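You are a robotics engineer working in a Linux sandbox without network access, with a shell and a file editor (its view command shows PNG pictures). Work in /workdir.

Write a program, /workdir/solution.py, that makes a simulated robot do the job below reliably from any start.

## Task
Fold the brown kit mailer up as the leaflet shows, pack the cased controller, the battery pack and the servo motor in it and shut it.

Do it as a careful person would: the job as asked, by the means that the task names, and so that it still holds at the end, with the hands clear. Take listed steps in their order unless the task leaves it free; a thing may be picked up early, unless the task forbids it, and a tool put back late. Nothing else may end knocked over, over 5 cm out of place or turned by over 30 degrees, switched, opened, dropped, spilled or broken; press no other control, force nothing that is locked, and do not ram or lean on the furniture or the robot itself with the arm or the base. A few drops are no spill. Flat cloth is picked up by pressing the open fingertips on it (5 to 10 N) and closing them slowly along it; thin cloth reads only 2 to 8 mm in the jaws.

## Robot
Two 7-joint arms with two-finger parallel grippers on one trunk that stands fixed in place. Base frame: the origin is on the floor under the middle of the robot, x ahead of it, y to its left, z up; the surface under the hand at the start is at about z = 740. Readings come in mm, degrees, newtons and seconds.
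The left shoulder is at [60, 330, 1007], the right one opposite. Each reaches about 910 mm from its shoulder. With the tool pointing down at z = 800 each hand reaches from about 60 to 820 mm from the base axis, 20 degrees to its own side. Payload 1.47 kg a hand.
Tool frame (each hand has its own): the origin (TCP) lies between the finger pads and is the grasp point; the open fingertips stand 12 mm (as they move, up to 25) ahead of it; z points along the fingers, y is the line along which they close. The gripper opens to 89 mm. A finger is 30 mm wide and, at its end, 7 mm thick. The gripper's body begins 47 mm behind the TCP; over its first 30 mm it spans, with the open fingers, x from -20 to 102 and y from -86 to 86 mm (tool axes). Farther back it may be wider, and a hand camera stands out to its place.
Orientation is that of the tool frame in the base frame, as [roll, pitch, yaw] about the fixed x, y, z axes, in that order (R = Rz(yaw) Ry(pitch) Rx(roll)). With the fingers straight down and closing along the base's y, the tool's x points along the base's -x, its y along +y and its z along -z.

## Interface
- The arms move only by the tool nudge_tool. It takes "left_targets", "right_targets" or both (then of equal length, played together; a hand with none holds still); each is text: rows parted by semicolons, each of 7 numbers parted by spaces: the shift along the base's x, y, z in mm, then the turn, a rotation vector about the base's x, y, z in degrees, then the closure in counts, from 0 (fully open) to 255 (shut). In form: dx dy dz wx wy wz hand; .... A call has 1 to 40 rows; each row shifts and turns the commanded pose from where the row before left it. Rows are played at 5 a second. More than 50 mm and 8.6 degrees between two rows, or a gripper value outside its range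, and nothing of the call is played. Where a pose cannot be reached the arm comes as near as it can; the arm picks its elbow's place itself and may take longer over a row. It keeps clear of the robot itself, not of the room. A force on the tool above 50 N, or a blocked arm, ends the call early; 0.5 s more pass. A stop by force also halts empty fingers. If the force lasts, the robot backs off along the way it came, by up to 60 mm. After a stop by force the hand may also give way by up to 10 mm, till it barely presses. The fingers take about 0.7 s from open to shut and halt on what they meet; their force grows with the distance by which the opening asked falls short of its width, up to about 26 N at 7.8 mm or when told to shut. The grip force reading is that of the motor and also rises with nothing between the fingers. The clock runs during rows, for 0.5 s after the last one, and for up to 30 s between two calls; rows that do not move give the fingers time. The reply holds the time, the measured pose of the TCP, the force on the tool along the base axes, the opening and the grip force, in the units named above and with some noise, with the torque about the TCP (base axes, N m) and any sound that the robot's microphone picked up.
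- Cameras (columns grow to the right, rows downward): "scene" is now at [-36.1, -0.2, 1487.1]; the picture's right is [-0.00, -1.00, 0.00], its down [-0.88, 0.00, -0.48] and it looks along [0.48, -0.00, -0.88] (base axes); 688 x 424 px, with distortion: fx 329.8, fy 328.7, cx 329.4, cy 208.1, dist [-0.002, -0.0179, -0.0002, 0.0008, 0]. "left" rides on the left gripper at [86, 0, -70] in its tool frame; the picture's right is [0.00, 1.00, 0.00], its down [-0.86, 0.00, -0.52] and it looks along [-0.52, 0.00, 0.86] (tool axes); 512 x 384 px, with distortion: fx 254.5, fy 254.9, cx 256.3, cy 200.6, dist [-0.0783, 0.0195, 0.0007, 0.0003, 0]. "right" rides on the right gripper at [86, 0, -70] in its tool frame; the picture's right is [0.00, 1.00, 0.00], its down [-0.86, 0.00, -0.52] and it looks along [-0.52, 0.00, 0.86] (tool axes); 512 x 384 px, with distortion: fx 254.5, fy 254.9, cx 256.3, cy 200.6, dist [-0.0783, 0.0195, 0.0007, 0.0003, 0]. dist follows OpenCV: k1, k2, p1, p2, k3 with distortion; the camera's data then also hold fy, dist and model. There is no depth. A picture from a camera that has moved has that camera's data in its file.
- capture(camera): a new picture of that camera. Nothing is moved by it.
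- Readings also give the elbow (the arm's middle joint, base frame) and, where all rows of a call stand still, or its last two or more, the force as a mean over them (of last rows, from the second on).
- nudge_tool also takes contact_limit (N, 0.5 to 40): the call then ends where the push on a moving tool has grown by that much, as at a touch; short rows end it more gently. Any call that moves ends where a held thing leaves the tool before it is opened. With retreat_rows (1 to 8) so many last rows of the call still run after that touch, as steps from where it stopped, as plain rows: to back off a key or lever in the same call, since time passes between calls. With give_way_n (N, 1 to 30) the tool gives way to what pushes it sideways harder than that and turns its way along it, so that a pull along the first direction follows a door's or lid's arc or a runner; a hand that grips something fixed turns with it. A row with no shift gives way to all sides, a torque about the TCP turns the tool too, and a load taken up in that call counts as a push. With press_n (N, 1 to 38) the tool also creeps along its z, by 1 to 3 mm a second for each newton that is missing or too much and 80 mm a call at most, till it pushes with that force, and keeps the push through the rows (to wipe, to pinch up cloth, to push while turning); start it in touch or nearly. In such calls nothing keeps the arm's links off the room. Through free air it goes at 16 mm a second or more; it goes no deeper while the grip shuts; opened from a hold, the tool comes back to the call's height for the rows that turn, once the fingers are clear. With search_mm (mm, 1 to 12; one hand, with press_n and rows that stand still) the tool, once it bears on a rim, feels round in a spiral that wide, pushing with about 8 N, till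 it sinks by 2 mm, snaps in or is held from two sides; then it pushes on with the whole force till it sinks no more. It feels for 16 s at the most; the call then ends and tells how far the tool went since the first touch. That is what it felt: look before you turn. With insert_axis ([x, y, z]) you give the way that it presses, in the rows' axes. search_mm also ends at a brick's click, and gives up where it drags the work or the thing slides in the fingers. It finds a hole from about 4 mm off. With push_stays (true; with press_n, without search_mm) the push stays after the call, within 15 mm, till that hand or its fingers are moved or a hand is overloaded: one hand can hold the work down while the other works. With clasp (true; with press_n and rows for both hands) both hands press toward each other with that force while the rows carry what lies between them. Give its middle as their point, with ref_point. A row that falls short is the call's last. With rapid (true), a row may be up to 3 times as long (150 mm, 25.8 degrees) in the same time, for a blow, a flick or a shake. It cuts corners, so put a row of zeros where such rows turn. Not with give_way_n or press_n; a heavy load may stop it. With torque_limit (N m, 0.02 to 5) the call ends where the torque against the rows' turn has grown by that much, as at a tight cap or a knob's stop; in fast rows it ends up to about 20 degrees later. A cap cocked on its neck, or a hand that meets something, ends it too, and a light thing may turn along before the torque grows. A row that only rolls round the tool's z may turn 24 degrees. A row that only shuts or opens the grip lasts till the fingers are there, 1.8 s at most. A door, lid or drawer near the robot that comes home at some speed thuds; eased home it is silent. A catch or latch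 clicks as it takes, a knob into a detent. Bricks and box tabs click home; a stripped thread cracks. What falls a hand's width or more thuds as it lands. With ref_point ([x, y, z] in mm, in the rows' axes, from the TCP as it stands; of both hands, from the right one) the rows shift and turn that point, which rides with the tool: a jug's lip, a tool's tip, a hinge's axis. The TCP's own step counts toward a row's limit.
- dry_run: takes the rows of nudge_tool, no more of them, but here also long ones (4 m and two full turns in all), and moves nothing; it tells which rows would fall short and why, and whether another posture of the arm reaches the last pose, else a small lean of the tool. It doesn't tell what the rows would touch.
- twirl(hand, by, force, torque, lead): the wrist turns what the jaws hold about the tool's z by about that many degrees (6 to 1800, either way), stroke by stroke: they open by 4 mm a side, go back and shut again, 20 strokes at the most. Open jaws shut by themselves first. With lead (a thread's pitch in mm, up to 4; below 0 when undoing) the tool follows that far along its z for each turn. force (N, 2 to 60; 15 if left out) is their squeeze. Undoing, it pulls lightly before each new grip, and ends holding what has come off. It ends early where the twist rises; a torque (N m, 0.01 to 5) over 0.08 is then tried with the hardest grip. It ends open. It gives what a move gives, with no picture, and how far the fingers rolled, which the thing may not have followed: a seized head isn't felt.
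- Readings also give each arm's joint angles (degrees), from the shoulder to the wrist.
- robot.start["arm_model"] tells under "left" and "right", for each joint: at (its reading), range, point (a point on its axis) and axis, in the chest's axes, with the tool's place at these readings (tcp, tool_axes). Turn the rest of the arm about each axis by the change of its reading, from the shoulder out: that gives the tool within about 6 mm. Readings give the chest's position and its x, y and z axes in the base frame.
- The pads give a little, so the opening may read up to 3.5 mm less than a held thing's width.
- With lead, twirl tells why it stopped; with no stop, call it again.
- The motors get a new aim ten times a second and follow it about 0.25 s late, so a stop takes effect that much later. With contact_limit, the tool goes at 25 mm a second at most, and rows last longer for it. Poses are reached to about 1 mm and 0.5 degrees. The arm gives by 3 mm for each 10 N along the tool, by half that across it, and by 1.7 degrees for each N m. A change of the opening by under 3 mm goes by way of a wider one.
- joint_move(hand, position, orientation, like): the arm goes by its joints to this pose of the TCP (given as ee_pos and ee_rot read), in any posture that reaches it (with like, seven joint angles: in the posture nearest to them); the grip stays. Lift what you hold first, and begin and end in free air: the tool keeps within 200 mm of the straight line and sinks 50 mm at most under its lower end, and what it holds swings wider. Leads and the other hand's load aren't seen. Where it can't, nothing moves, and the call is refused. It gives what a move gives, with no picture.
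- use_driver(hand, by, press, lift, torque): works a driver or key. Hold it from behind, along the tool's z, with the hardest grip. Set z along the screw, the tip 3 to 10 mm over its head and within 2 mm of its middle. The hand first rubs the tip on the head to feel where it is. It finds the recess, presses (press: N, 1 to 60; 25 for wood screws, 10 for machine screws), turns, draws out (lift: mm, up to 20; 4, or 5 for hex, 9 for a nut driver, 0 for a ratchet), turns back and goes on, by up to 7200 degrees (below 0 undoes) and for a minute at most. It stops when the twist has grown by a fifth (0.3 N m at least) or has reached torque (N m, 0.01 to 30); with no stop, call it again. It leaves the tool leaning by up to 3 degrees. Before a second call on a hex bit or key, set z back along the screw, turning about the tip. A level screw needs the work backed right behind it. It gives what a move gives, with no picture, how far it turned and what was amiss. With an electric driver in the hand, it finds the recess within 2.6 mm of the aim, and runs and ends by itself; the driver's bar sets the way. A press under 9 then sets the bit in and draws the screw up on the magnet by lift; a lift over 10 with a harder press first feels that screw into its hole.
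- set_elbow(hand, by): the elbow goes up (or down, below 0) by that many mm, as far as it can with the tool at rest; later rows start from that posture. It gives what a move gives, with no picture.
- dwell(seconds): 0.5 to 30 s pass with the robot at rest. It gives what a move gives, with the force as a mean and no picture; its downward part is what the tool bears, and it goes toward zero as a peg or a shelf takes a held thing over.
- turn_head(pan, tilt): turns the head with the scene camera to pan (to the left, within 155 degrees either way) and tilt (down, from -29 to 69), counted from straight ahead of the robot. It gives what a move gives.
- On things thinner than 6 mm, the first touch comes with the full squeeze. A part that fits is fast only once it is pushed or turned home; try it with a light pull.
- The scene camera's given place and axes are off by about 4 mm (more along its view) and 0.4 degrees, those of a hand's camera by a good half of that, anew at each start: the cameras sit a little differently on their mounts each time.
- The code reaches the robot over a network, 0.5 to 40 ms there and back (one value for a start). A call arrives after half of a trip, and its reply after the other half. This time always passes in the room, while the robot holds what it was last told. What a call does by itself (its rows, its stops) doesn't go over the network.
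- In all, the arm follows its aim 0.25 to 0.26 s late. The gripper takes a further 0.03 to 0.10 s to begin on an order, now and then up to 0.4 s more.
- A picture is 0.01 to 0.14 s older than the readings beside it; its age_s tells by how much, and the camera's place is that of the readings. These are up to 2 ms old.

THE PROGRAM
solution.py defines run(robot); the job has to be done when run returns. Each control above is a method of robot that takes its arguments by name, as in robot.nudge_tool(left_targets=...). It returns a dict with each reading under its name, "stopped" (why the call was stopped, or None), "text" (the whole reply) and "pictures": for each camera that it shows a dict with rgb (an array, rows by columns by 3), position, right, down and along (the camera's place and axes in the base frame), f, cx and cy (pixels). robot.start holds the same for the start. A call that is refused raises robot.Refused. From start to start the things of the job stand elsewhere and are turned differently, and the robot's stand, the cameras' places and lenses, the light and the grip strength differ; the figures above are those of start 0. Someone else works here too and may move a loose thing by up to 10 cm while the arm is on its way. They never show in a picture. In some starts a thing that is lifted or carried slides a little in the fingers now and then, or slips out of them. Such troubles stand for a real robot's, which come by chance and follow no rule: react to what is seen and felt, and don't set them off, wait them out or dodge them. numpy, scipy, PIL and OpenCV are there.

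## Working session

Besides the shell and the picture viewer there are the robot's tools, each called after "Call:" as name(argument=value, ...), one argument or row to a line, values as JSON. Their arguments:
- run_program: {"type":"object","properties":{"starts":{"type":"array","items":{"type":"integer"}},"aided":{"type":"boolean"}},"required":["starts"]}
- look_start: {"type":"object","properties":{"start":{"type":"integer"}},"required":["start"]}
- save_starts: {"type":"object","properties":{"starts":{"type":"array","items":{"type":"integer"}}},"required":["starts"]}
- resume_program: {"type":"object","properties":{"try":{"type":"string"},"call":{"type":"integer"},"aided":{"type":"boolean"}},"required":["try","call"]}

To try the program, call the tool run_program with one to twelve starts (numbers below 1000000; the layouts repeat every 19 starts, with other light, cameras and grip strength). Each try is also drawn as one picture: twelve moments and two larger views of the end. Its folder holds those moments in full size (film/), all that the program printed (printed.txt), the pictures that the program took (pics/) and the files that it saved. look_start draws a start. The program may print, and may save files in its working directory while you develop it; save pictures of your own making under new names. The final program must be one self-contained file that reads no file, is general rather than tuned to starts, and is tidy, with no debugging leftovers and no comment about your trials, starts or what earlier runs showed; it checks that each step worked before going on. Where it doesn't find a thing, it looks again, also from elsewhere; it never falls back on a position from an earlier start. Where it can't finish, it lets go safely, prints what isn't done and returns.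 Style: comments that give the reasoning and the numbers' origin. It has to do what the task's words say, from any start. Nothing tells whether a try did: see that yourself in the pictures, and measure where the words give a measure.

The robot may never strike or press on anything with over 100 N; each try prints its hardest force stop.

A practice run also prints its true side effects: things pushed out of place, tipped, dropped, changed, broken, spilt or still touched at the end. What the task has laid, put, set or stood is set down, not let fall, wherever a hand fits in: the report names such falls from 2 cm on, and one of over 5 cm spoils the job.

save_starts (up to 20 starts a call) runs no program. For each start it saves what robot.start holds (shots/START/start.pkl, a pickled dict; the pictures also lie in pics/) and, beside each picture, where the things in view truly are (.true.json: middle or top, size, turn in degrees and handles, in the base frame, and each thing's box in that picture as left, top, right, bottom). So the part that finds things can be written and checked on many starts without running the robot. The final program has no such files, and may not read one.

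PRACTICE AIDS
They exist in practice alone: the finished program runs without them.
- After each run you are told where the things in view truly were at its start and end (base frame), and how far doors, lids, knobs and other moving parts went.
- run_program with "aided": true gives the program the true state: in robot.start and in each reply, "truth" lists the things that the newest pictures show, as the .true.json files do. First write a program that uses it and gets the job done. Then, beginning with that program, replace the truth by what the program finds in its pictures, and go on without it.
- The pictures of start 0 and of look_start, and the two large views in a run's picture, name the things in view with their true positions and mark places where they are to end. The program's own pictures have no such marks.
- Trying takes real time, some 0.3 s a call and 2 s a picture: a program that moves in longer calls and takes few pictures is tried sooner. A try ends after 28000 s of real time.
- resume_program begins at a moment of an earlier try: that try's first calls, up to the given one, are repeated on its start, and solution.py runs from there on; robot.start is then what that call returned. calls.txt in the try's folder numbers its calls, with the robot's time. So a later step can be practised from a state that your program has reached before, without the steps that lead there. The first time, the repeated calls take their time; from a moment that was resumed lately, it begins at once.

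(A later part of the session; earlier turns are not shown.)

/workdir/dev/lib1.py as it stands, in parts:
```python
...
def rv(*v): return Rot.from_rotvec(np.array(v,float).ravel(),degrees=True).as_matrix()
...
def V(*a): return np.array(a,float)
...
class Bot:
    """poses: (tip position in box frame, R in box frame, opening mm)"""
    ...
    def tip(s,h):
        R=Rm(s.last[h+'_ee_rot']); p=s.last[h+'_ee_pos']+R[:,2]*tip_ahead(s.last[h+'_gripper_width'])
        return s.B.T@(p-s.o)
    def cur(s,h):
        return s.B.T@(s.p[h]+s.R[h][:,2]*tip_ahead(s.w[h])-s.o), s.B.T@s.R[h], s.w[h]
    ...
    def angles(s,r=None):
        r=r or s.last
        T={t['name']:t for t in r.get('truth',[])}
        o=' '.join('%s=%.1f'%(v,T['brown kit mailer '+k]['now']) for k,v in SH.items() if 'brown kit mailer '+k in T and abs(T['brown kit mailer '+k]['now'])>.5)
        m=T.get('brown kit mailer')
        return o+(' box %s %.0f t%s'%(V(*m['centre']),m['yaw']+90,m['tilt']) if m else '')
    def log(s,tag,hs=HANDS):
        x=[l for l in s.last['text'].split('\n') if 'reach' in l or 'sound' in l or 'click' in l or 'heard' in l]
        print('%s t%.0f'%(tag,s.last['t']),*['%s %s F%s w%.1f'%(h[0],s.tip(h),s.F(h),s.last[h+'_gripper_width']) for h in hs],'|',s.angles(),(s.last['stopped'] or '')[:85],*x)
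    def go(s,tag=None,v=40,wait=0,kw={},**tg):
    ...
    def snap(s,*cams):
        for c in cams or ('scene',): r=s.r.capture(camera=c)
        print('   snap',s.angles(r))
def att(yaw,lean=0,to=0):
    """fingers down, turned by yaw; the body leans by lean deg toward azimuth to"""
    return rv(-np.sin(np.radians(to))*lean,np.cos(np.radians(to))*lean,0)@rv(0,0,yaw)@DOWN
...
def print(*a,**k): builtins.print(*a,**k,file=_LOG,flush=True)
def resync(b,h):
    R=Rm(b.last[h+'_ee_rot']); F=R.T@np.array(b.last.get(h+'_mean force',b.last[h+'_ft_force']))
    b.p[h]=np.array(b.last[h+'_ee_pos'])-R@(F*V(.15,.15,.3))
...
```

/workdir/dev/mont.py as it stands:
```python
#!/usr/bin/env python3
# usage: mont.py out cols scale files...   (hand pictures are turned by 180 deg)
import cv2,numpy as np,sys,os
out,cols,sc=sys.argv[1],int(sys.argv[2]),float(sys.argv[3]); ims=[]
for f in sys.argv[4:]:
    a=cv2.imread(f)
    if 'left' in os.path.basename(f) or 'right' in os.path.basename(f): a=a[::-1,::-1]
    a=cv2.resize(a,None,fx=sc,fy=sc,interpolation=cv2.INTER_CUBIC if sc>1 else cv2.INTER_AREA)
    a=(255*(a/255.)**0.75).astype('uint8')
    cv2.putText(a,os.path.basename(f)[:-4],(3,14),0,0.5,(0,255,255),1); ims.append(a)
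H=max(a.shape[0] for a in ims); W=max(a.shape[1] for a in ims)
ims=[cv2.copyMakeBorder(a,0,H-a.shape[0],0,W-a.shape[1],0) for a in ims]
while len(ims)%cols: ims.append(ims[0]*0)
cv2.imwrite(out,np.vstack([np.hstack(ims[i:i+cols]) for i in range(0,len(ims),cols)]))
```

```bash
cd /workdir
cat runs/015_start1/log.txt | cut -c1-170 | tail -16
python3 - <<'EOF'
import json,glob,numpy as np,pickle
for s in range(19):
    T={}
    for f in glob.glob(f'shots/{s}/pics/*.true.json'):
        d=json.load(open(f)); d=d if isinstance(d,list) else d.get('things',d)
        for t in d: T[t['name']]=t
    m=T['brown kit mailer']; o=np.array(m['centre'][:2]); y=(m['yaw']+180)%180-90; a=np.radians(y)
    B=np.array([[np.cos(a),-np.sin(a)],[np.sin(a),np.cos(a)]])
    print(s,o,round(y),*['%s %s r%d'%(k[:4],(B.T@(np.array(T[k]['centre'][:2])-o)).round(),np.linalg.norm(np.array(T[k]['centre'][:2])-o)) for k in ('cased controller','battery pack','servo motor') if k in T], [k for k in T if 'mailer' not in k and k not in ('cased controller','battery pack','servo motor')])
print(pickle.load(open('shots/1/start.pkl','rb'))['arm_model'])
EOF
python3 dev/mont.py /tmp/m.png 4 0.5 $(for i in 2 3 4 5 6 7 8 9 10 11 12 13 14 15 16 17; do echo shots/$i/pics/000_scene.png; done)
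```

```text
press t28 l [84.6 -3.5  7.9] F[-2.8  4.9 17.6] w0.0 r [-104.2  -29.4   38. ] F[ 0.1 -0.  -0.1] w49.7 |  box [389. -22. 742.] 5 t0 
   snap  box [389. -22. 742.] 5 t0
land t31 l [84.7 -3.5  7.9] F[-2.   4.6 19.1] w0.0 r [-94.1  -5.2   2.4] F[-0.1 -0.7  2.4] w59.8 |  box [389. -22. 742.] 5 t0 
slide t33 l [85.2 -3.9  7.9] F[-1.7  4.6 18.5] w0.0 r [-90.7  -5.5   2.2] F[-4.4  0.6  1.5] w60.6 |  box [389. -22. 742.] 5 t0 
lift4 t36 l [87.3 -4.6  7.7] F[ 1.6  2.1 16.5] w0.0 r [-87.4  -6.2  13.3] F[-7.8  0.2 -0.3] w61.2 | F=1.3 B=3.1 box [392. -23. 745.] 5 t3 
lift8 t38 l [87.5 -4.6  7.7] F[ 1.8  1.9 16.7] w0.0 r [-85.9  -6.5  25.9] F[-7.6 -0.5  0.1] w61.2 | F=3.1 B=6.4 box [392. -23. 748.] 5 t7 
lift12 t40 l [87.6 -4.6  7.7] F[ 1.4  1.6 16.5] w0.0 r [-83.6  -6.4  38.1] F[-7.3 -0.7  0.3] w61.2 | F=4.7 B=9.8 box [393. -23. 751.] 5 t10 
lift16 t41 l [87.7 -4.6  7.7] F[ 2.1  2.  16.6] w0.0 r [-80.6  -6.2  51. ] F[-7.5 -1.2  0.5] w61.2 | F=6.5 B=13.2 box [393. -23. 755.] 5 t13 
lift20 t43 l [87.8 -4.6  7.8] F[ 2.4  2.  16.8] w0.0 r [-76.5  -6.2  62.7] F[-6.8 -0.5  0.8] w61.2 | F=7.4 B=16.8 box [394. -23. 758.] 5 t17 
lift24 t45 l [87.9 -4.6  7.8] F[ 2.2  1.8 16.5] w0.0 r [-71.9  -6.   73.8] F[-6.9 -1.2  1.6] w61.2 | F=7.6 B=20.6 box [396. -23. 762.] 5 t21 
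lift28 t46 l [87.9 -4.6  7.8] F[ 2.6  1.7 16.8] w0.0 r [-66.   -6.   86.1] F[-7.  -1.8  1.7] w61.2 | F=7.6 B=25.0 box [397. -22. 766.] 5 t25 
lift40 t50 l [87.9 -4.4  8.1] F[ 2.   2.2 16.7] w0.0 r [-44.9  -5.5 117.3] F[-5.2 -1.3  2.5] w61.2 | F=7.6 B=36.9 box [404. -22. 776.] 5 t37 
rel t54 l [87.8 -4.5  8. ] F[ 1.9  1.9 16.5] w0.0 r [-80.8  -4.7 108. ] F[ 0.1  0.1 -0.2] w59.8 | B=7.1 lo=0.7 ro=0.7 box [392. -23. 749.] 5 t7 
dwell t59 l [87.8 -4.5  8. ] F[ 2.1  1.7 16.6] w0.0 r [-80.7  -4.7 108. ] F[ 0.  -0.1  0.1] w59.8 | B=7.2 lo=0.7 ro=0.7 box [392. -23. 749.] 5 t7 
dwell t90 l [87.6 -4.6  8. ] F[ 2.   1.7 16.5] w0.0 r [-80.7  -4.7 108. ] F[-0.  -0.1 -0. ] w59.8 | B=7.2 lo=0.8 ro=0.8 box [392. -23. 749.] 5 t7 
   snap B=7.2 lo=0.8 ro=0.8 box [392. -23. 749.] 5 t7
0 [328.  77.] -2 case [ -27. -472.] r472 batt [ 67. 268.] r276 serv [170. 273.] r321 []
1 [374. -22.] 5 case [   6. -402.] r402 batt [192. 241.] r308 serv [ 62. 308.] r313 []
2 [444.  98.] 15 case [ 146. -302.] r335 batt [ 93. 298.] r312 serv [238. 313.] r393 []
3 [ 382. -105.] 28 case [-136. -247.] r282 batt [147. 227.] r269 serv [ 92. 339.] r351 []
4 [370. -93.] 6 case [ 218. -214.] r305 batt [134. 291.] r320 serv [227. 247.] r335 []
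5 [448.  43.] -17 case [ 132. -229.] r263 batt [ 26. 324.] r324 serv [227. 223.] r318 []
6 [390. -20.] 11 case [ -44. -512.] r513 batt [111. 194.] r223 serv [227. 204.] r305 []
7 [438.  65.] -11 case [ -36. -350.] r352 batt [ 69. 367.] r373 serv [140. 280.] r313 []
8 [436. -46.] 36 case [-245. -323.] r405 batt [319. 212.] r382 serv [233. 242.] r336 []
9 [327. -52.] -8 case [  96. -293.] r307 batt [ 93. 286.] r300 serv [106. 410.] r423 []
10 [358.  37.] 29 case [-106. -308.] r326 batt [206. 239.] r315 serv [105. 272.] r291 []
11 [482. -14.] -43 case [ 204. -209.] r292 batt [-105.  391.] r405 serv [-256.  109.] r278 []
12 [ 418. -117.] 11 case [-110. -259.] r281 batt [113. 377.] r393 serv [170. 218.] r275 []
13 [431. 148.] -24 case [  85. -379.] r388 batt [ 12. 308.] r308 serv [-123.  215.] r248 []
14 [554. -21.] -9 case [  88. -319.] r331 batt [ 87. 280.] r293 serv [-109.  305.] r323 []
15 [ 368. -137.] 39 case [-192. -269.] r330 batt [338. 149.] r368 serv [216. 227.] r313 []
16 [516. -49.] -36 case [ 118. -233.] r261 batt [-130.  301.] r328 serv [ 70. 277.] r286 []
17 [372.  33.] -10 case [ 166. -235.] r287 batt [118. 263.] r287 serv [-39. 313.] r315 []
18 [375. -40.] 23 case [ -45. -355.] r357 batt [140. 223.] r263 serv [224. 296.] r371 []
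{'left': {'at': [38.96, -17.14, -14.97, 123.57, -4.56, 73.07, -154.01], 'range': [[-175.0, 175.0], [-116.0, 118.0], [-175.0, 175.0], [-3.0, 181.0], [-175.0, 175.0], [-95.0, 178.0], [-175.0, 175.0]], 'point': [[60.0, 330.0, 0.0], [60.0, 330.0, 0.0], [-7.1, 384.3, 280.0], [39.1, 364.4, 294.9], [356.6, 216.6, 269.1], [356.6, 216.6, 269.1], [424.9, 183.3, 172.1]], 'axis': [[0.0, 0.0, -1.0], [0.6288, 0.7776, 0.0], [0.2291, -0.1853, -0.9556], [0.4156, 0.9064, -0.0761], [-0.8601, 0.4188, 0.2912], [0.4378, 0.8991, 0.0], [0.0, 0.0, 1.0]], 'slides': [False, False, False, False, False, False, False], 'tcp': [424.9, 183.3, 22.3], 'tool_axes': [[-1.0, -0.0004, 0.0], [-0.0004, 1.0, 0.0], [0.0, 0.0, -1.0]]}, 'right': {'at': [81.83, -26.74, -49.46, 122.4, -20.58, 76.6, -139.47], 'range': [[-175.0, 175.0], [-116.0, 118.0], [-175.0, 175.0], [-3.0, 181.0], [-175.0, 175.0], [-95.0, 178.0], [-175.0, 175.0]], 'point': [[60.0, -330.0, 0.0], [60.0, -330.0, 0.0], [41.3, -460.5, 261.7], [85.1, -436.0, 277.0], [368.7, -229.1, 268.3], [368.7, -229.1, 268.3], [426.5, -179.7, 171.3]], 'axis': [[0.0, 0.0, 1.0], [-0.9898, 0.1421, 0.0], [-0.0639, -0.4453, 0.8931], [-0.5469, 0.7642, 0.3419], [0.7391, 0.6325, -0.2317], [-0.6502, 0.7597, -0.0001], [0.0001, 0.0, -1.0]], 'slides': [False, False, False, False, False, False, False], 'tcp': [426.5, -179.7, 21.5], 'tool_axes': [[-1.0, -0.0004, -0.0001], [-0.0004, 1.0, 0.0], [0.0001, 0.0, -1.0]]}}
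```

View /tmp/m.png

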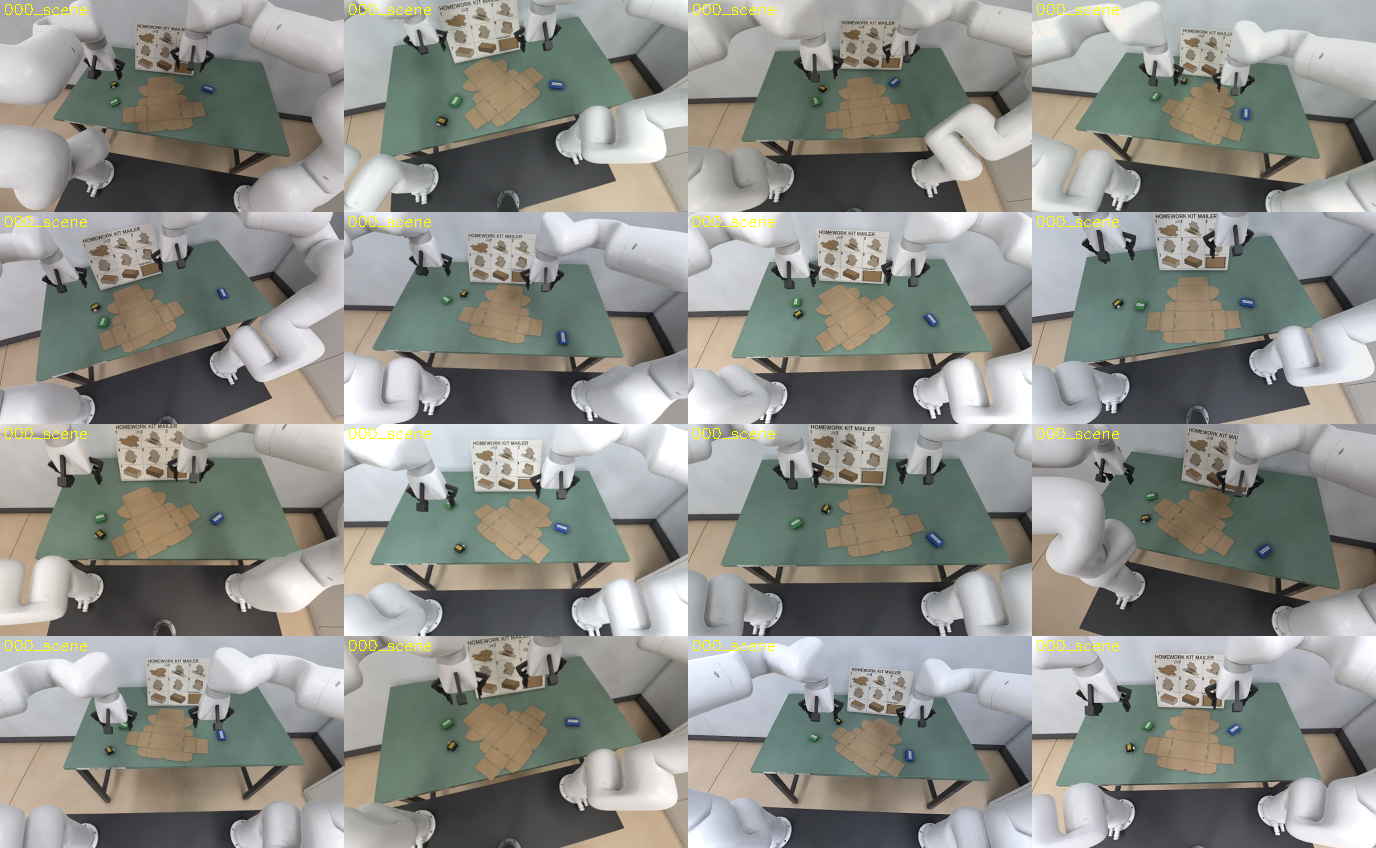

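```bash
cd /workdir && cat > dev/e6.py <<'EOF'
def run(robot):
    b=Bot(robot); b.o=V(392,-22.5,740); b.B=rv(0,0,5); resync(b,'left'); b.w['right']=60
    R=att(-270,4,180); z=R[:,2]; n=rv(0,-4,0)@V(1,0,0)
    b.log('start')
    e=b.tip('right')-n*30.5-z*1.5; d=25
    b.go('down',right=(e+n*30+z*d,R,60),v=3,wait=2)
    def S(g,ez,w=None):
        g=np.radians(g); be=np.arcsin((ez-1.5-64.5*np.sin(g))/113)
        if w is None: w=(d*np.sin(np.radians(86)-g)+3)/np.cos(np.radians(86)-g)
        E=V(56.5-113*np.cos(be)-64.5*np.cos(g)-1.5*np.sin(g),e[1],ez)
        return (E+n*max(w,3)/2+z*d,R,w)
    b.go('near',right=S(44.5,e[2],30),v=3,wait=2)
    for g in (52,60,70,80): b.go('g%d'%g,right=S(g,e[2]),v=2,wait=2)
    b.go('pinch',right=S(86,e[2],0),v=2,wait=4)
    b.go('lower',right=[S(86,h,0) for h in np.linspace(e[2],66,8)],v=6,wait=3)
    b.snap('scene')
    p=b.cur('right')[0]
    b.go('open',right=[(p+V(-25,0,0),R,60),(p+V(-45,0,15),R,89),(p+V(-45,0,35),R,89)],v=8,wait=3)
    R=att(-270)
    def A(a,r=52):
        c,s=np.cos(np.radians(a)),np.sin(np.radians(a))
        if a<90: return (V(-56.5-64.5*c-1.5*s-7,-5,1.5+64.5*s-12.5),R,0)
        return (V(-56.5-r*c-1.5*s-7,-5,1.5+r*s-1.5*c),R,0)
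    b.go('front',right=[(V(-125,-5,70),R,0),(V(-125,-5,25),R,0)],v=15,wait=2)
    a0=40
    for a in (60,90,110,130,150,165,178):
        b.go('A%d'%a,right=[A(t,np.interp(t,[120,180],[52,48])) for t in np.linspace(a0,a,4)],wait=3,v=5); a0=a
    for a in (165,150,130,110,90,70):
        b.go('B%d'%a,right=[A(t,np.interp(t,[120,180],[52,48])) for t in np.linspace(a0,a,4)],wait=3,v=8); a0=a
    b.snap('scene')
EOF
cat dev/lib1.py dev/e6.py > solution.py
```

```text
(no output)
```

Call:
resume_program(
  try="015_start1",
  call=26,
  aided=true,
)

```text
start 1: the program ran to its end; ended at 101 s after 25 calls; force stops 0; side effects: kit box back is still touched; picture: runs/021_start1/film.png
truly, at the start (base frame, mm): brown kit mailer middle [374.0, -22.0, 741.0], turned -85.0 degrees; cased controller middle [415.0, -422.0, 749.0], turned -131.0 degrees; brown kit mailer inside top [378.0, -22.0, 743.0], turned -85.0 degrees; battery pack middle [544.0, 235.0, 748.0], turned -180.0 degrees; servo motor middle [409.0, 290.0, 750.0], turned 101.0 degrees; brown kit mailer right wall top middle [388.0, -193.0, 741.0], turned to 0.0 degrees (shut 90.0, open 0.0); brown kit mailer right outer wall middle [385.0, -158.0, 741.0], turned to -0.0 degrees (shut 90.0, open 0.0); brown kit mailer right back ear middle [471.0, -139.0, 741.0], turned to 0.0 degrees (shut 90.0, open 0.0); brown kit mailer right inner wall middle [391.0, -228.0, 741.0], turned to 0.0 degrees (shut 90.0, open 0.0); brown kit mailer left inner wall middle [356.0, 184.0, 741.0], turned to 0.0 degrees (shut 90.0, open 0.0); brown kit mailer left wall top middle [359.0, 149.0, 741.0], turned to 0.0 degrees (shut 90.0, open 0.0); brown kit mailer left back ear middle [450.0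, 110.0, 741.0], turned to 0.0 degrees (shut 90.0, open 0.0); brown kit mailer left outer wall middle [362.0, 113.0, 741.0], turned to -0.0 degrees (shut 90.0, open 0.0); brown kit mailer right front ear middle [297.0, -154.0, 741.0], turned to -0.0 degrees (shut 90.0, open 0.0); brown kit mailer left lid wing middle [540.0, 108.0, 741.0], turned to 0.0 degrees (shut 90.0, open 0.0); brown kit mailer right lid wing middle [559.0, -123.0, 741.0], turned to 0.0 degrees (shut 90.0, open 0.0)
truly, at the end (base frame, mm): brown kit mailer middle [394.0, -23.0, 745.0], turned -85.0 degrees; cased controller middle [415.0, -422.0, 749.0], turned -131.0 degrees; brown kit mailer inside top [398.0, -22.0, 746.0], turned -85.0 degrees; battery pack middle [544.0, 235.0, 748.0], turned -180.0 degrees; servo motor middle [409.0, 290.0, 750.0], turned 101.0 degrees; brown kit mailer back wall middle [483.0, -15.0, 741.0], turned to 3.3 degrees (shut 90.0, open 0.0); brown kit mailer front wall middle [341.0, -27.0, 780.0], turned to 91.5 degrees (shut 90.0, open 0.0); brown kit mailer lid middle [570.0, -8.0, 742.0], turned to 0.4 degrees (shut 90.0, open 0.0); brown kit mailer right front ear middle [336.0, -148.0, 780.0], turned to -35.1 degrees (shut 90.0, open 0.0); brown kit mailer right back ear middle [492.0, -140.0, 742.0], turned to 0.1 degrees (shut 90.0, open 0.0); brown kit mailer left back ear middle [472.0, 109.0, 742.0], turned to 0.1 degrees (shut 90.0, open 0.0); brown kit mailer left front ear middle [317.0, 92.0, 780.0], turned to -35.1 degrees (shut 90.0, open 0.0); brown kit mailer right lid wing middle [580.0, -124.0, 742.0], turned to 0.1 degrees (shut 90.0, open 0.0); brown kit mailer left lid wing middle [561.0, 107.0, 742.0], turned to 0.1 degrees (shut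 90.0, open 0.0); brown kit mailer right outer wall middle [405.0, -158.0, 745.0], turned to 0.2 degrees (shut 90.0, open 0.0); brown kit mailer left outer wall middle [383.0, 113.0, 745.0], turned to 0.2 degrees (shut 90.0, open 0.0)
truly, parts that move: brown kit mailer right wall top turns from 90 (shut) to 0 (open) degrees: 0 at the start, 0 to 0 on the way, 0 at the end; brown kit mailer right outer wall turns from 90 (shut) to 0 (open) degrees: -0 at the start, -0 to 2.6 on the way, 0.2 at the end; brown kit mailer right back ear turns from 90 (shut) to 0 (open) degrees: 0 at the start, 0 to 0.1 on the way, 0.1 at the end; brown kit mailer right inner wall turns from 90 (shut) to 0 (open) degrees: 0 at the start, 0 to 0 on the way, 0 at the end; brown kit mailer left inner wall turns from 90 (shut) to 0 (open) degrees: 0 at the start, 0 to 0 on the way, 0 at the end; brown kit mailer left wall top turns from 90 (shut) to 0 (open) degrees: 0 at the start, 0 to 0 on the way, 0 at the end; brown kit mailer left back ear turns from 90 (shut) to 0 (open) degrees: 0 at the start, 0 to 0.1 on the way, 0.1 at the end; brown kit mailer left outer wall turns from 90 (shut) to 0 (open) degrees: -0 at the start, -0 to 2.5 on the way, 0.2 at the end
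```

```bash
cd /workdir && cut -c1-200 runs/021_start1/log.txt
```

```text
start t50 l [84.7 -3.8  8.1] F[ 2.1  1.7 16.5] w0.0 r [-47.8  -4.9 117.5] F[-5.4 -0.9  2.5] w61.3 | F=7.6 B=36.9 box [404. -22. 776.] 5 t37 
down t52 l [87.7 -3.9  7.7] F[ 6.5  0.4 14.3] w0.0 r [-46.6  -4.1  95.3] F[-6.9  0.3  4. ] w61.7 | F=44.1 B=18.0 lo=2.5 ro=2.6 box [398. -22. 759.] 4 t18 
near t54 l [87.6 -3.9  7.7] F[ 6.   0.5 14.7] w0.0 r [-59.3  -4.   92.2] F[-0.1  0.   0.2] w30.3 | F=17.7 B=11.8 lo=2.2 ro=2.2 box [396. -22. 753.] 4 t12 
g52 t56 l [87.6 -3.9  7.7] F[ 5.9  0.4 14.6] w0.0 r [-62.8  -2.9  91.9] F[-0.  -0.1  0. ] w20.6 | F=17.7 B=11.8 lo=2.2 ro=2.2 box [396. -22. 753.] 4 t12 
g60 t57 l [87.6 -3.9  7.7] F[ 6.   0.5 14.5] w0.0 r [-60.9  -3.4  91.9] F[ 0.1  0.2 -0.1] w15.2 | F=17.7 B=11.8 lo=2.2 ro=2.2 box [396. -22. 753.] 4 t12 
g70 t59 l [87.5 -3.9  7.7] F[ 5.8  0.5 14.8] w0.0 r [-56.3  -4.2  92. ] F[-0.2 -0.   0. ] w10.5 | F=17.7 B=11.8 lo=2.2 ro=2.2 box [396. -22. 753.] 4 t12 
g80 t60 l [87.5 -3.9  7.7] F[ 5.7  0.9 14.7] w0.0 r [-49.2  -3.2  92.3] F[ 0.1 -0.2  0.3] w7.2 | F=17.7 B=11.8 lo=2.2 ro=2.1 box [396. -22. 753.] 4 t12 
pinch t62 l [87.5 -3.9  7.7] F[ 5.6  0.7 14.7] w0.0 r [-44.5  -3.6  91.8] F[-0.1 -0.3  0.1] w0.0 | F=17.7 B=11.8 lo=2.2 ro=2.1 box [396. -22. 753.] 4 t12 
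lower t67 l [87.4 -3.8  7.7] F[ 5.6  0.4 14.6] w0.0 r [-56.9  -3.8  42.1] F[ 0.1  0.1 -0.4] w0.0 | F=17.7 B=11.8 lo=2.2 ro=2.1 box [396. -22. 753.] 4 t12 
   snap F=17.7 B=11.8 lo=2.2 ro=2.1 box [396. -22. 753.] 4 t12
open t70 l [87.2 -3.6  7.7] F[ 5.5  1.  15.2] w0.0 r [-101.9   -3.7   76.5] F[-0.2 -0.2 -0.2] w88.8 | F=15.3 B=8.3 lo=1.4 ro=1.5 box [395. -22. 750.] 4 t8 
front t72 l [87.1 -3.6  7.7] F[ 5.3  0.9 15.4] w0.0 r [-122.8   -3.9   25.9] F[-0.2  1.6  0.3] w0.0 | F=15.3 B=5.2 lo=1.2 ro=1.2 box [395. -22. 747.] 5 t5 
A60 t75 l [87.1 -3.6  7.7] F[ 5.3  0.6 14.8] w0.0 r [-97.8  -4.4  47.3] F[-10.5  -0.8   8.2] w0.0 | F=55.9 ro=0.8 box [395. -22. 741.] 5 t0 
A90 t78 l [87.  -3.7  7.7] F[ 5.1  0.6 15.1] w0.0 r [-63.   -2.7  54.6] F[-2.9  2.6  2.3] w0.0 | F=88.4 B=0.7 ro=0.8 box [394. -22. 742.] 5 t1 
A110 t80 l [86.9 -3.7  7.7] F[ 5.3  0.8 15.1] w0.0 r [-45.8  -3.1  52.3] F[-2.9  1.3  2. ] w0.0 | F=106.5 B=0.7 lo=0.8 ro=0.8 box [394. -23. 742.] 5 t1 
A130 t83 l [86.9 -3.7  7.7] F[ 5.3  0.5 15.1] w0.0 r [-30.   -3.4  43.7] F[-2.4  1.5  2.4] w0.0 | F=125.9 lo=0.6 ro=0.6 box [394. -23. 742.] 5 t0 
A150 t85 l [86.9 -3.7  7.7] F[ 5.3  0.5 14.8] w0.0 r [-19.1  -4.1  32.4] F[-7.2 -2.1 12.3] w0.0 | F=142.0 lfe=-9.7 rfe=-9.7 box [394. -23. 741.] 5 t0 
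A165 t87 l [86.9 -3.7  7.7] F[ 5.9  0.4 14.2] w0.0 r [-15.4  -3.9  27.4] F[-13.7  -8.3  28.5] w0.0 | F=148.8 lfe=-25.6 rfe=-25.6 box [394. -23. 741.] 5 t0 
A178 t89 l [86.9 -3.7  7.7] F[ 5.6  0.6 14.3] w0.0 r [-11.4  -3.8  19.8] F[-13.4 -10.4  37.3] w0.0 | F=158.4 lfe=-55.9 rfe=-55.9 box [394. -22. 741.] 5 t0 
B165 t91 l [86.9 -3.7  7.7] F[ 5.   0.9 15.1] w0.0 r [-11.3  -3.9  19.6] F[-0.1 -2.7  7.6] w0.0 | F=159.5 lfe=-69.5 rfe=-69.5 box [394. -22. 741.] 5 t0 
B150 t93 l [86.9 -3.7  7.7] F[ 5.1  0.8 15.3] w0.0 r [-18.6  -3.   28.9] F[-0.4 -0.4  2.4] w0.0 | F=147.2 lfe=-39.8 rfe=-39.8 box [394. -22. 741.] 5 t0 
B130 t95 l [86.9 -3.7  7.7] F[ 4.5  0.8 15.2] w0.0 r [-29.4  -3.5  42.4] F[-0.6 -0.3  1. ] w0.0 | F=128.1 B=1.1 lfe=-35.2 rfe=-35.2 box [394. -22. 743.] 5 t1 
B110 t97 l [86.8 -3.7  7.7] F[ 4.9  0.7 15.2] w0.0 r [-44.8  -3.4  51.6] F[-0.6 -0.3  0.5] w0.0 | F=110.8 B=2.4 lfe=-35.1 rfe=-35.1 box [394. -22. 744.] 5 t2 
B90 t99 l [86.7 -3.7  7.8] F[ 5.   0.8 15.2] w0.0 r [-62.7  -3.1  53.6] F[-0.3  0.3  0.5] w0.0 | F=94.2 B=1.6 lfe=-35.1 rfe=-35.1 box [394. -23. 743.] 5 t2 
B70 t101 l [86.6 -3.7  7.8] F[ 4.9  1.2 15.4] w0.0 r [-84.   -4.5  50.9] F[-0.1  0.1  0.1] w0.0 | F=91.5 B=3.3 lfe=-35.1 rfe=-35.1 box [394. -23. 745.] 5 t3 
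   snap F=91.5 B=3.3 lfe=-35.1 rfe=-35.1 box [394. -23. 745.] 5 t3
```

```bash
cd /workdir
cat > dev/e7.py <<'EOF'
def run(robot):
    b=Bot(robot); b.o=V(394,-22.5,740); b.B=rv(0,0,5); resync(b,'left'); b.w['right']=0
    R=att(-270)
    def A(a,r=52):
        c,s=np.cos(np.radians(a)),np.sin(np.radians(a))
        if a<90: return (V(-56.5-64.5*c-1.5*s-7,-5,1.5+64.5*s-12.5),R,0)
        return (V(-56.5-r*c-1.5*s-7,-5,1.5+r*s-1.5*c),R,0)
    def M(tag,a0,a): b.go(right=[A(t) for t in np.linspace(a0,a,8)],wait=4,v=10); b.log(tag,['right'])
    def D(t): b.last=robot.dwell(seconds=t); b.log(' dwell%d'%t,['right'])
    M('rel',127,50); D(10)
    M('fold',50,127); M('rel',127,50)
    M('fold',50,127); D(5); D(10); D(30); M('rel',127,50); D(10); D(30)
    for k in range(3): M('fold',50,127); M('rel',127,50)
    M('fold',50,100); M('rel',100,50)
    M('fold',50,140); M('rel',140,50)
    M('fold',50,140); D(30); M('rel',140,50); D(30)
EOF
cat dev/lib1.py dev/e7.py > solution.py
```

```text
(no output)
```

Call:
resume_program(
  try="021_start1",
  call=41,
  aided=true,
)

```text
start 1: the program ran to its end; ended at 306 s after 25 calls; force stops 0; side effects: kit box back is still touched; picture: runs/022_start1/film.png
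truly, at the start (base frame, mm): brown kit mailer middle [374.0, -22.0, 741.0], turned -85.0 degrees; cased controller middle [415.0, -422.0, 749.0], turned -131.0 degrees; brown kit mailer inside top [378.0, -22.0, 743.0], turned -85.0 degrees; battery pack middle [544.0, 235.0, 748.0], turned -180.0 degrees; servo motor middle [409.0, 290.0, 750.0], turned 101.0 degrees; brown kit mailer right wall top middle [388.0, -193.0, 741.0], turned to 0.0 degrees (shut 90.0, open 0.0); brown kit mailer right outer wall middle [385.0, -158.0, 741.0], turned to -0.0 degrees (shut 90.0, open 0.0); brown kit mailer right back ear middle [471.0, -139.0, 741.0], turned to 0.0 degrees (shut 90.0, open 0.0); brown kit mailer right inner wall middle [391.0, -228.0, 741.0], turned to 0.0 degrees (shut 90.0, open 0.0); brown kit mailer left inner wall middle [356.0, 184.0, 741.0], turned to 0.0 degrees (shut 90.0, open 0.0); brown kit mailer left wall top middle [359.0, 149.0, 741.0], turned to 0.0 degrees (shut 90.0, open 0.0); brown kit mailer left back ear middle [450.0, 110.0, 741.0], turned to 0.0 degrees (shut 90.0, open 0.0); brown kit mailer left outer wall middle [362.0, 113.0, 741.0], turned to -0.0 degrees (shut 90.0, open 0.0); brown kit mailer right front ear middle [297.0, -154.0, 741.0], turned to -0.0 degrees (shut 90.0, open 0.0); brown kit mailer left lid wing middle [540.0, 108.0, 741.0], turned to 0.0 degrees (shut 90.0, open 0.0); brown kit mailer right lid wing middle [559.0, -123.0, 741.0], turned to 0.0 degrees (shut 90.0, open 0.0)
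truly, at the end (base frame, mm): brown kit mailer middle [394.0, -23.0, 745.0], turned -85.0 degrees; cased controller middle [415.0, -422.0, 749.0], turned -131.0 degrees; brown kit mailer inside top [398.0, -23.0, 747.0], turned -85.0 degrees; battery pack middle [544.0, 235.0, 748.0], turned -180.0 degrees; servo motor middle [409.0, 290.0, 750.0], turned 101.0 degrees; brown kit mailer back wall middle [483.0, -16.0, 741.0], turned to 3.9 degrees (shut 90.0, open 0.0); brown kit mailer front wall middle [337.0, -28.0, 781.0], turned to 83.9 degrees (shut 90.0, open 0.0); brown kit mailer lid middle [570.0, -9.0, 742.0], turned to 0.3 degrees (shut 90.0, open 0.0); brown kit mailer right back ear middle [492.0, -141.0, 742.0], turned to 0.2 degrees (shut 90.0, open 0.0); brown kit mailer right front ear middle [347.0, -153.0, 780.0], turned to -0.9 degrees (shut 90.0, open 0.0); brown kit mailer left back ear middle [471.0, 109.0, 742.0], turned to 0.2 degrees (shut 90.0, open 0.0); brown kit mailer left front ear middle [326.0, 96.0, 780.0], turned to -0.9 degrees (shut 90.0, open 0.0); brown kit mailer right lid wing middle [580.0, -124.0, 742.0], turned to 0.1 degrees (shut 90.0, open 0.0); brown kit mailer left lid wing middle [560.0, 107.0, 742.0], turned to 0.1 degrees (shut 90.0, open 0.0); brown kit mailer right outer wall middle [405.0, -159.0, 746.0], turned to 0.6 degrees (shut 90.0, open 0.0); brown kit mailer left outer wall middle [383.0, 112.0, 746.0], turned to 0.5 degrees (shut 90.0, open 0.0)
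truly, parts that move: brown kit mailer right wall top turns from 90 (shut) to 0 (open) degrees: 0 at the start, 0 to 0 on the way, 0 at the end; brown kit mailer right outer wall turns from 90 (shut) to 0 (open) degrees: -0 at the start, -0 to 2.6 on the way, 0.6 at the end; brown kit mailer right back ear turns from 90 (shut) to 0 (open) degrees: 0 at the start, 0 to 0.2 on the way, 0.2 at the end; brown kit mailer right inner wall turns from 90 (shut) to 0 (open) degrees: 0 at the start, 0 to 0 on the way, 0 at the end; brown kit mailer left inner wall turns from 90 (shut) to 0 (open) degrees: 0 at the start, 0 to 0 on the way, 0 at the end; brown kit mailer left wall top turns from 90 (shut) to 0 (open) degrees: 0 at the start, 0 to 0 on the way, 0 at the end; brown kit mailer left back ear turns from 90 (shut) to 0 (open) degrees: 0 at the start, 0 to 0.2 on the way, 0.2 at the end; brown kit mailer left outer wall turns from 90 (shut) to 0 (open) degrees: -0 at the start, -0 to 2.5 on the way, 0.5 at the end
```

```bash
cd /workdir && sed 's/box.*//' runs/022_start1/log.txt
```

```text
rel t87 r [-105.6   -5.7   37.1] F[0.3 0.1 0. ] w0.1 | F=65.3 B=4.5 lo=0.6 ro=0.6 
 dwell10 t97 r [-105.6   -5.7   37.1] F[-0.  -0.   0.1] w0.1 | F=65.3 B=4.5 lo=0.6 ro=0.6 
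fold t101 r [-34.5  -5.5  41.9] F[-5.  -0.3  2.1] w0.1 | F=130.9 B=8.8 lfe=-0.6 rfe=-0.6 lo=0.7 ro=0.7 
rel t104 r [-104.7   -5.2   36.2] F[ 0.  -0.2 -0.1] w0.1 | F=70.9 B=6.6 lfe=-0.6 rfe=-0.6 lo=0.9 ro=0.9 
fold t108 r [-34.5  -6.3  42.3] F[-5.   0.7  1.9] w0.1 | F=132.1 B=10.0 lfe=-0.9 rfe=-1.0 lo=0.8 ro=0.9 
 dwell5 t114 r [-34.3  -6.4  42.3] F[-4.7  0.5  1.9] w0.1 | F=132.4 B=10.0 lfe=-0.9 rfe=-1.0 lo=0.8 ro=0.9 
 dwell10 t124 r [-34.2  -6.4  42.3] F[-4.6  0.5  1.9] w0.1 | F=132.4 B=10.0 lfe=-1.0 rfe=-1.0 lo=0.8 ro=0.9 
 dwell30 t155 r [-34.   -6.6  42.4] F[-4.3  0.3  2. ] w0.1 | F=132.5 B=9.9 lfe=-1.0 rfe=-1.0 lo=0.8 ro=0.9 
rel t158 r [-105.3   -5.    37. ] F[-0.2 -0.1  0. ] w0.1 | F=78.8 B=7.2 lfe=-1.0 rfe=-1.0 lo=0.9 ro=0.9 
 dwell10 t169 r [-105.2   -5.    37. ] F[-0.  -0.1  0. ] w0.1 | F=78.8 B=7.2 lfe=-1.0 rfe=-1.0 lo=0.9 ro=0.9 
 dwell30 t199 r [-105.2   -5.    37. ] F[0. 0. 0.] w0.1 | F=78.8 B=7.2 lfe=-0.9 rfe=-1.0 lo=0.9 ro=1.0 
fold t203 r [-33.1  -4.6  42. ] F[-3.5  0.1  1.6] w0.1 | F=133.9 B=9.9 lfe=-1.3 rfe=-1.3 lo=1.0 ro=1.0 
rel t207 r [-105.1   -4.9   36.4] F[ 0.2 -0.3 -0.2] w0.1 | F=79.1 B=6.7 lfe=-1.3 rfe=-1.3 lo=1.0 ro=1.0 
fold t210 r [-32.8  -5.2  41.8] F[-3.5 -0.3  1.4] w0.1 | F=134.1 B=9.4 lfe=-1.4 rfe=-1.4 lo=1.0 ro=1.1 
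rel t214 r [-105.2   -5.3   36.4] F[ 0.2 -0.3  0. ] w0.1 | F=79.3 B=7.1 lfe=-1.4 rfe=-1.4 lo=1.0 ro=1.1 
fold t218 r [-32.5  -5.7  43.4] F[-3.6  0.   1.8] w0.1 | F=133.5 B=10.7 lfe=-1.4 rfe=-1.4 lo=1.1 ro=1.1 
rel t222 r [-105.2   -5.2   37. ] F[-0.1  0.   0.1] w0.1 | F=79.3 B=7.2 lfe=-1.4 rfe=-1.4 lo=1.1 ro=1.1 
fold t224 r [-55.2  -5.8  52.2] F[-1.2  0.7  0.7] w0.1 | F=101.2 B=9.0 lfe=-1.4 rfe=-1.4 lo=1.1 ro=1.1 
rel t227 r [-104.9   -5.    36.4] F[-0.2  0.1 -0.1] w0.1 | F=79.3 B=8.1 lfe=-1.4 rfe=-1.4 lo=1.1 ro=1.1 
fold t232 r [-28.9  -4.6  35.7] F[-11.3  -0.7   5.3] w0.1 | F=140.0 B=6.0 lfe=-6.7 rfe=-6.7 lo=0.7 ro=0.8 
rel t236 r [-104.2   -4.8   36.8] F[-0.1  0.  -0.1] w0.1 | F=81.3 B=4.1 lfe=-1.0 rfe=-1.0 lo=0.7 ro=0.8 
fold t240 r [-28.8  -4.   34. ] F[-11.5  -1.7   5.2] w0.1 | F=139.9 B=4.5 lfe=-6.6 rfe=-6.6 
 dwell30 t271 r [-27.5  -3.9  34.5] F[-7.9 -0.2  3.8] w0.1 | F=140.7 B=4.4 lfe=-9.0 rfe=-9.0 
rel t275 r [-105.3   -5.7   37.6] F[0.1 0.1 0. ] w0.1 | F=84.0 B=3.8 lfe=-0.9 rfe=-0.9 
 dwell30 t306 r [-105.3   -5.7   37.6] F[ 0. -0.  0.] w0.1 | F=83.9 B=3.9 lfe=-0.9 rfe=-0.9 ro=0.6 
```

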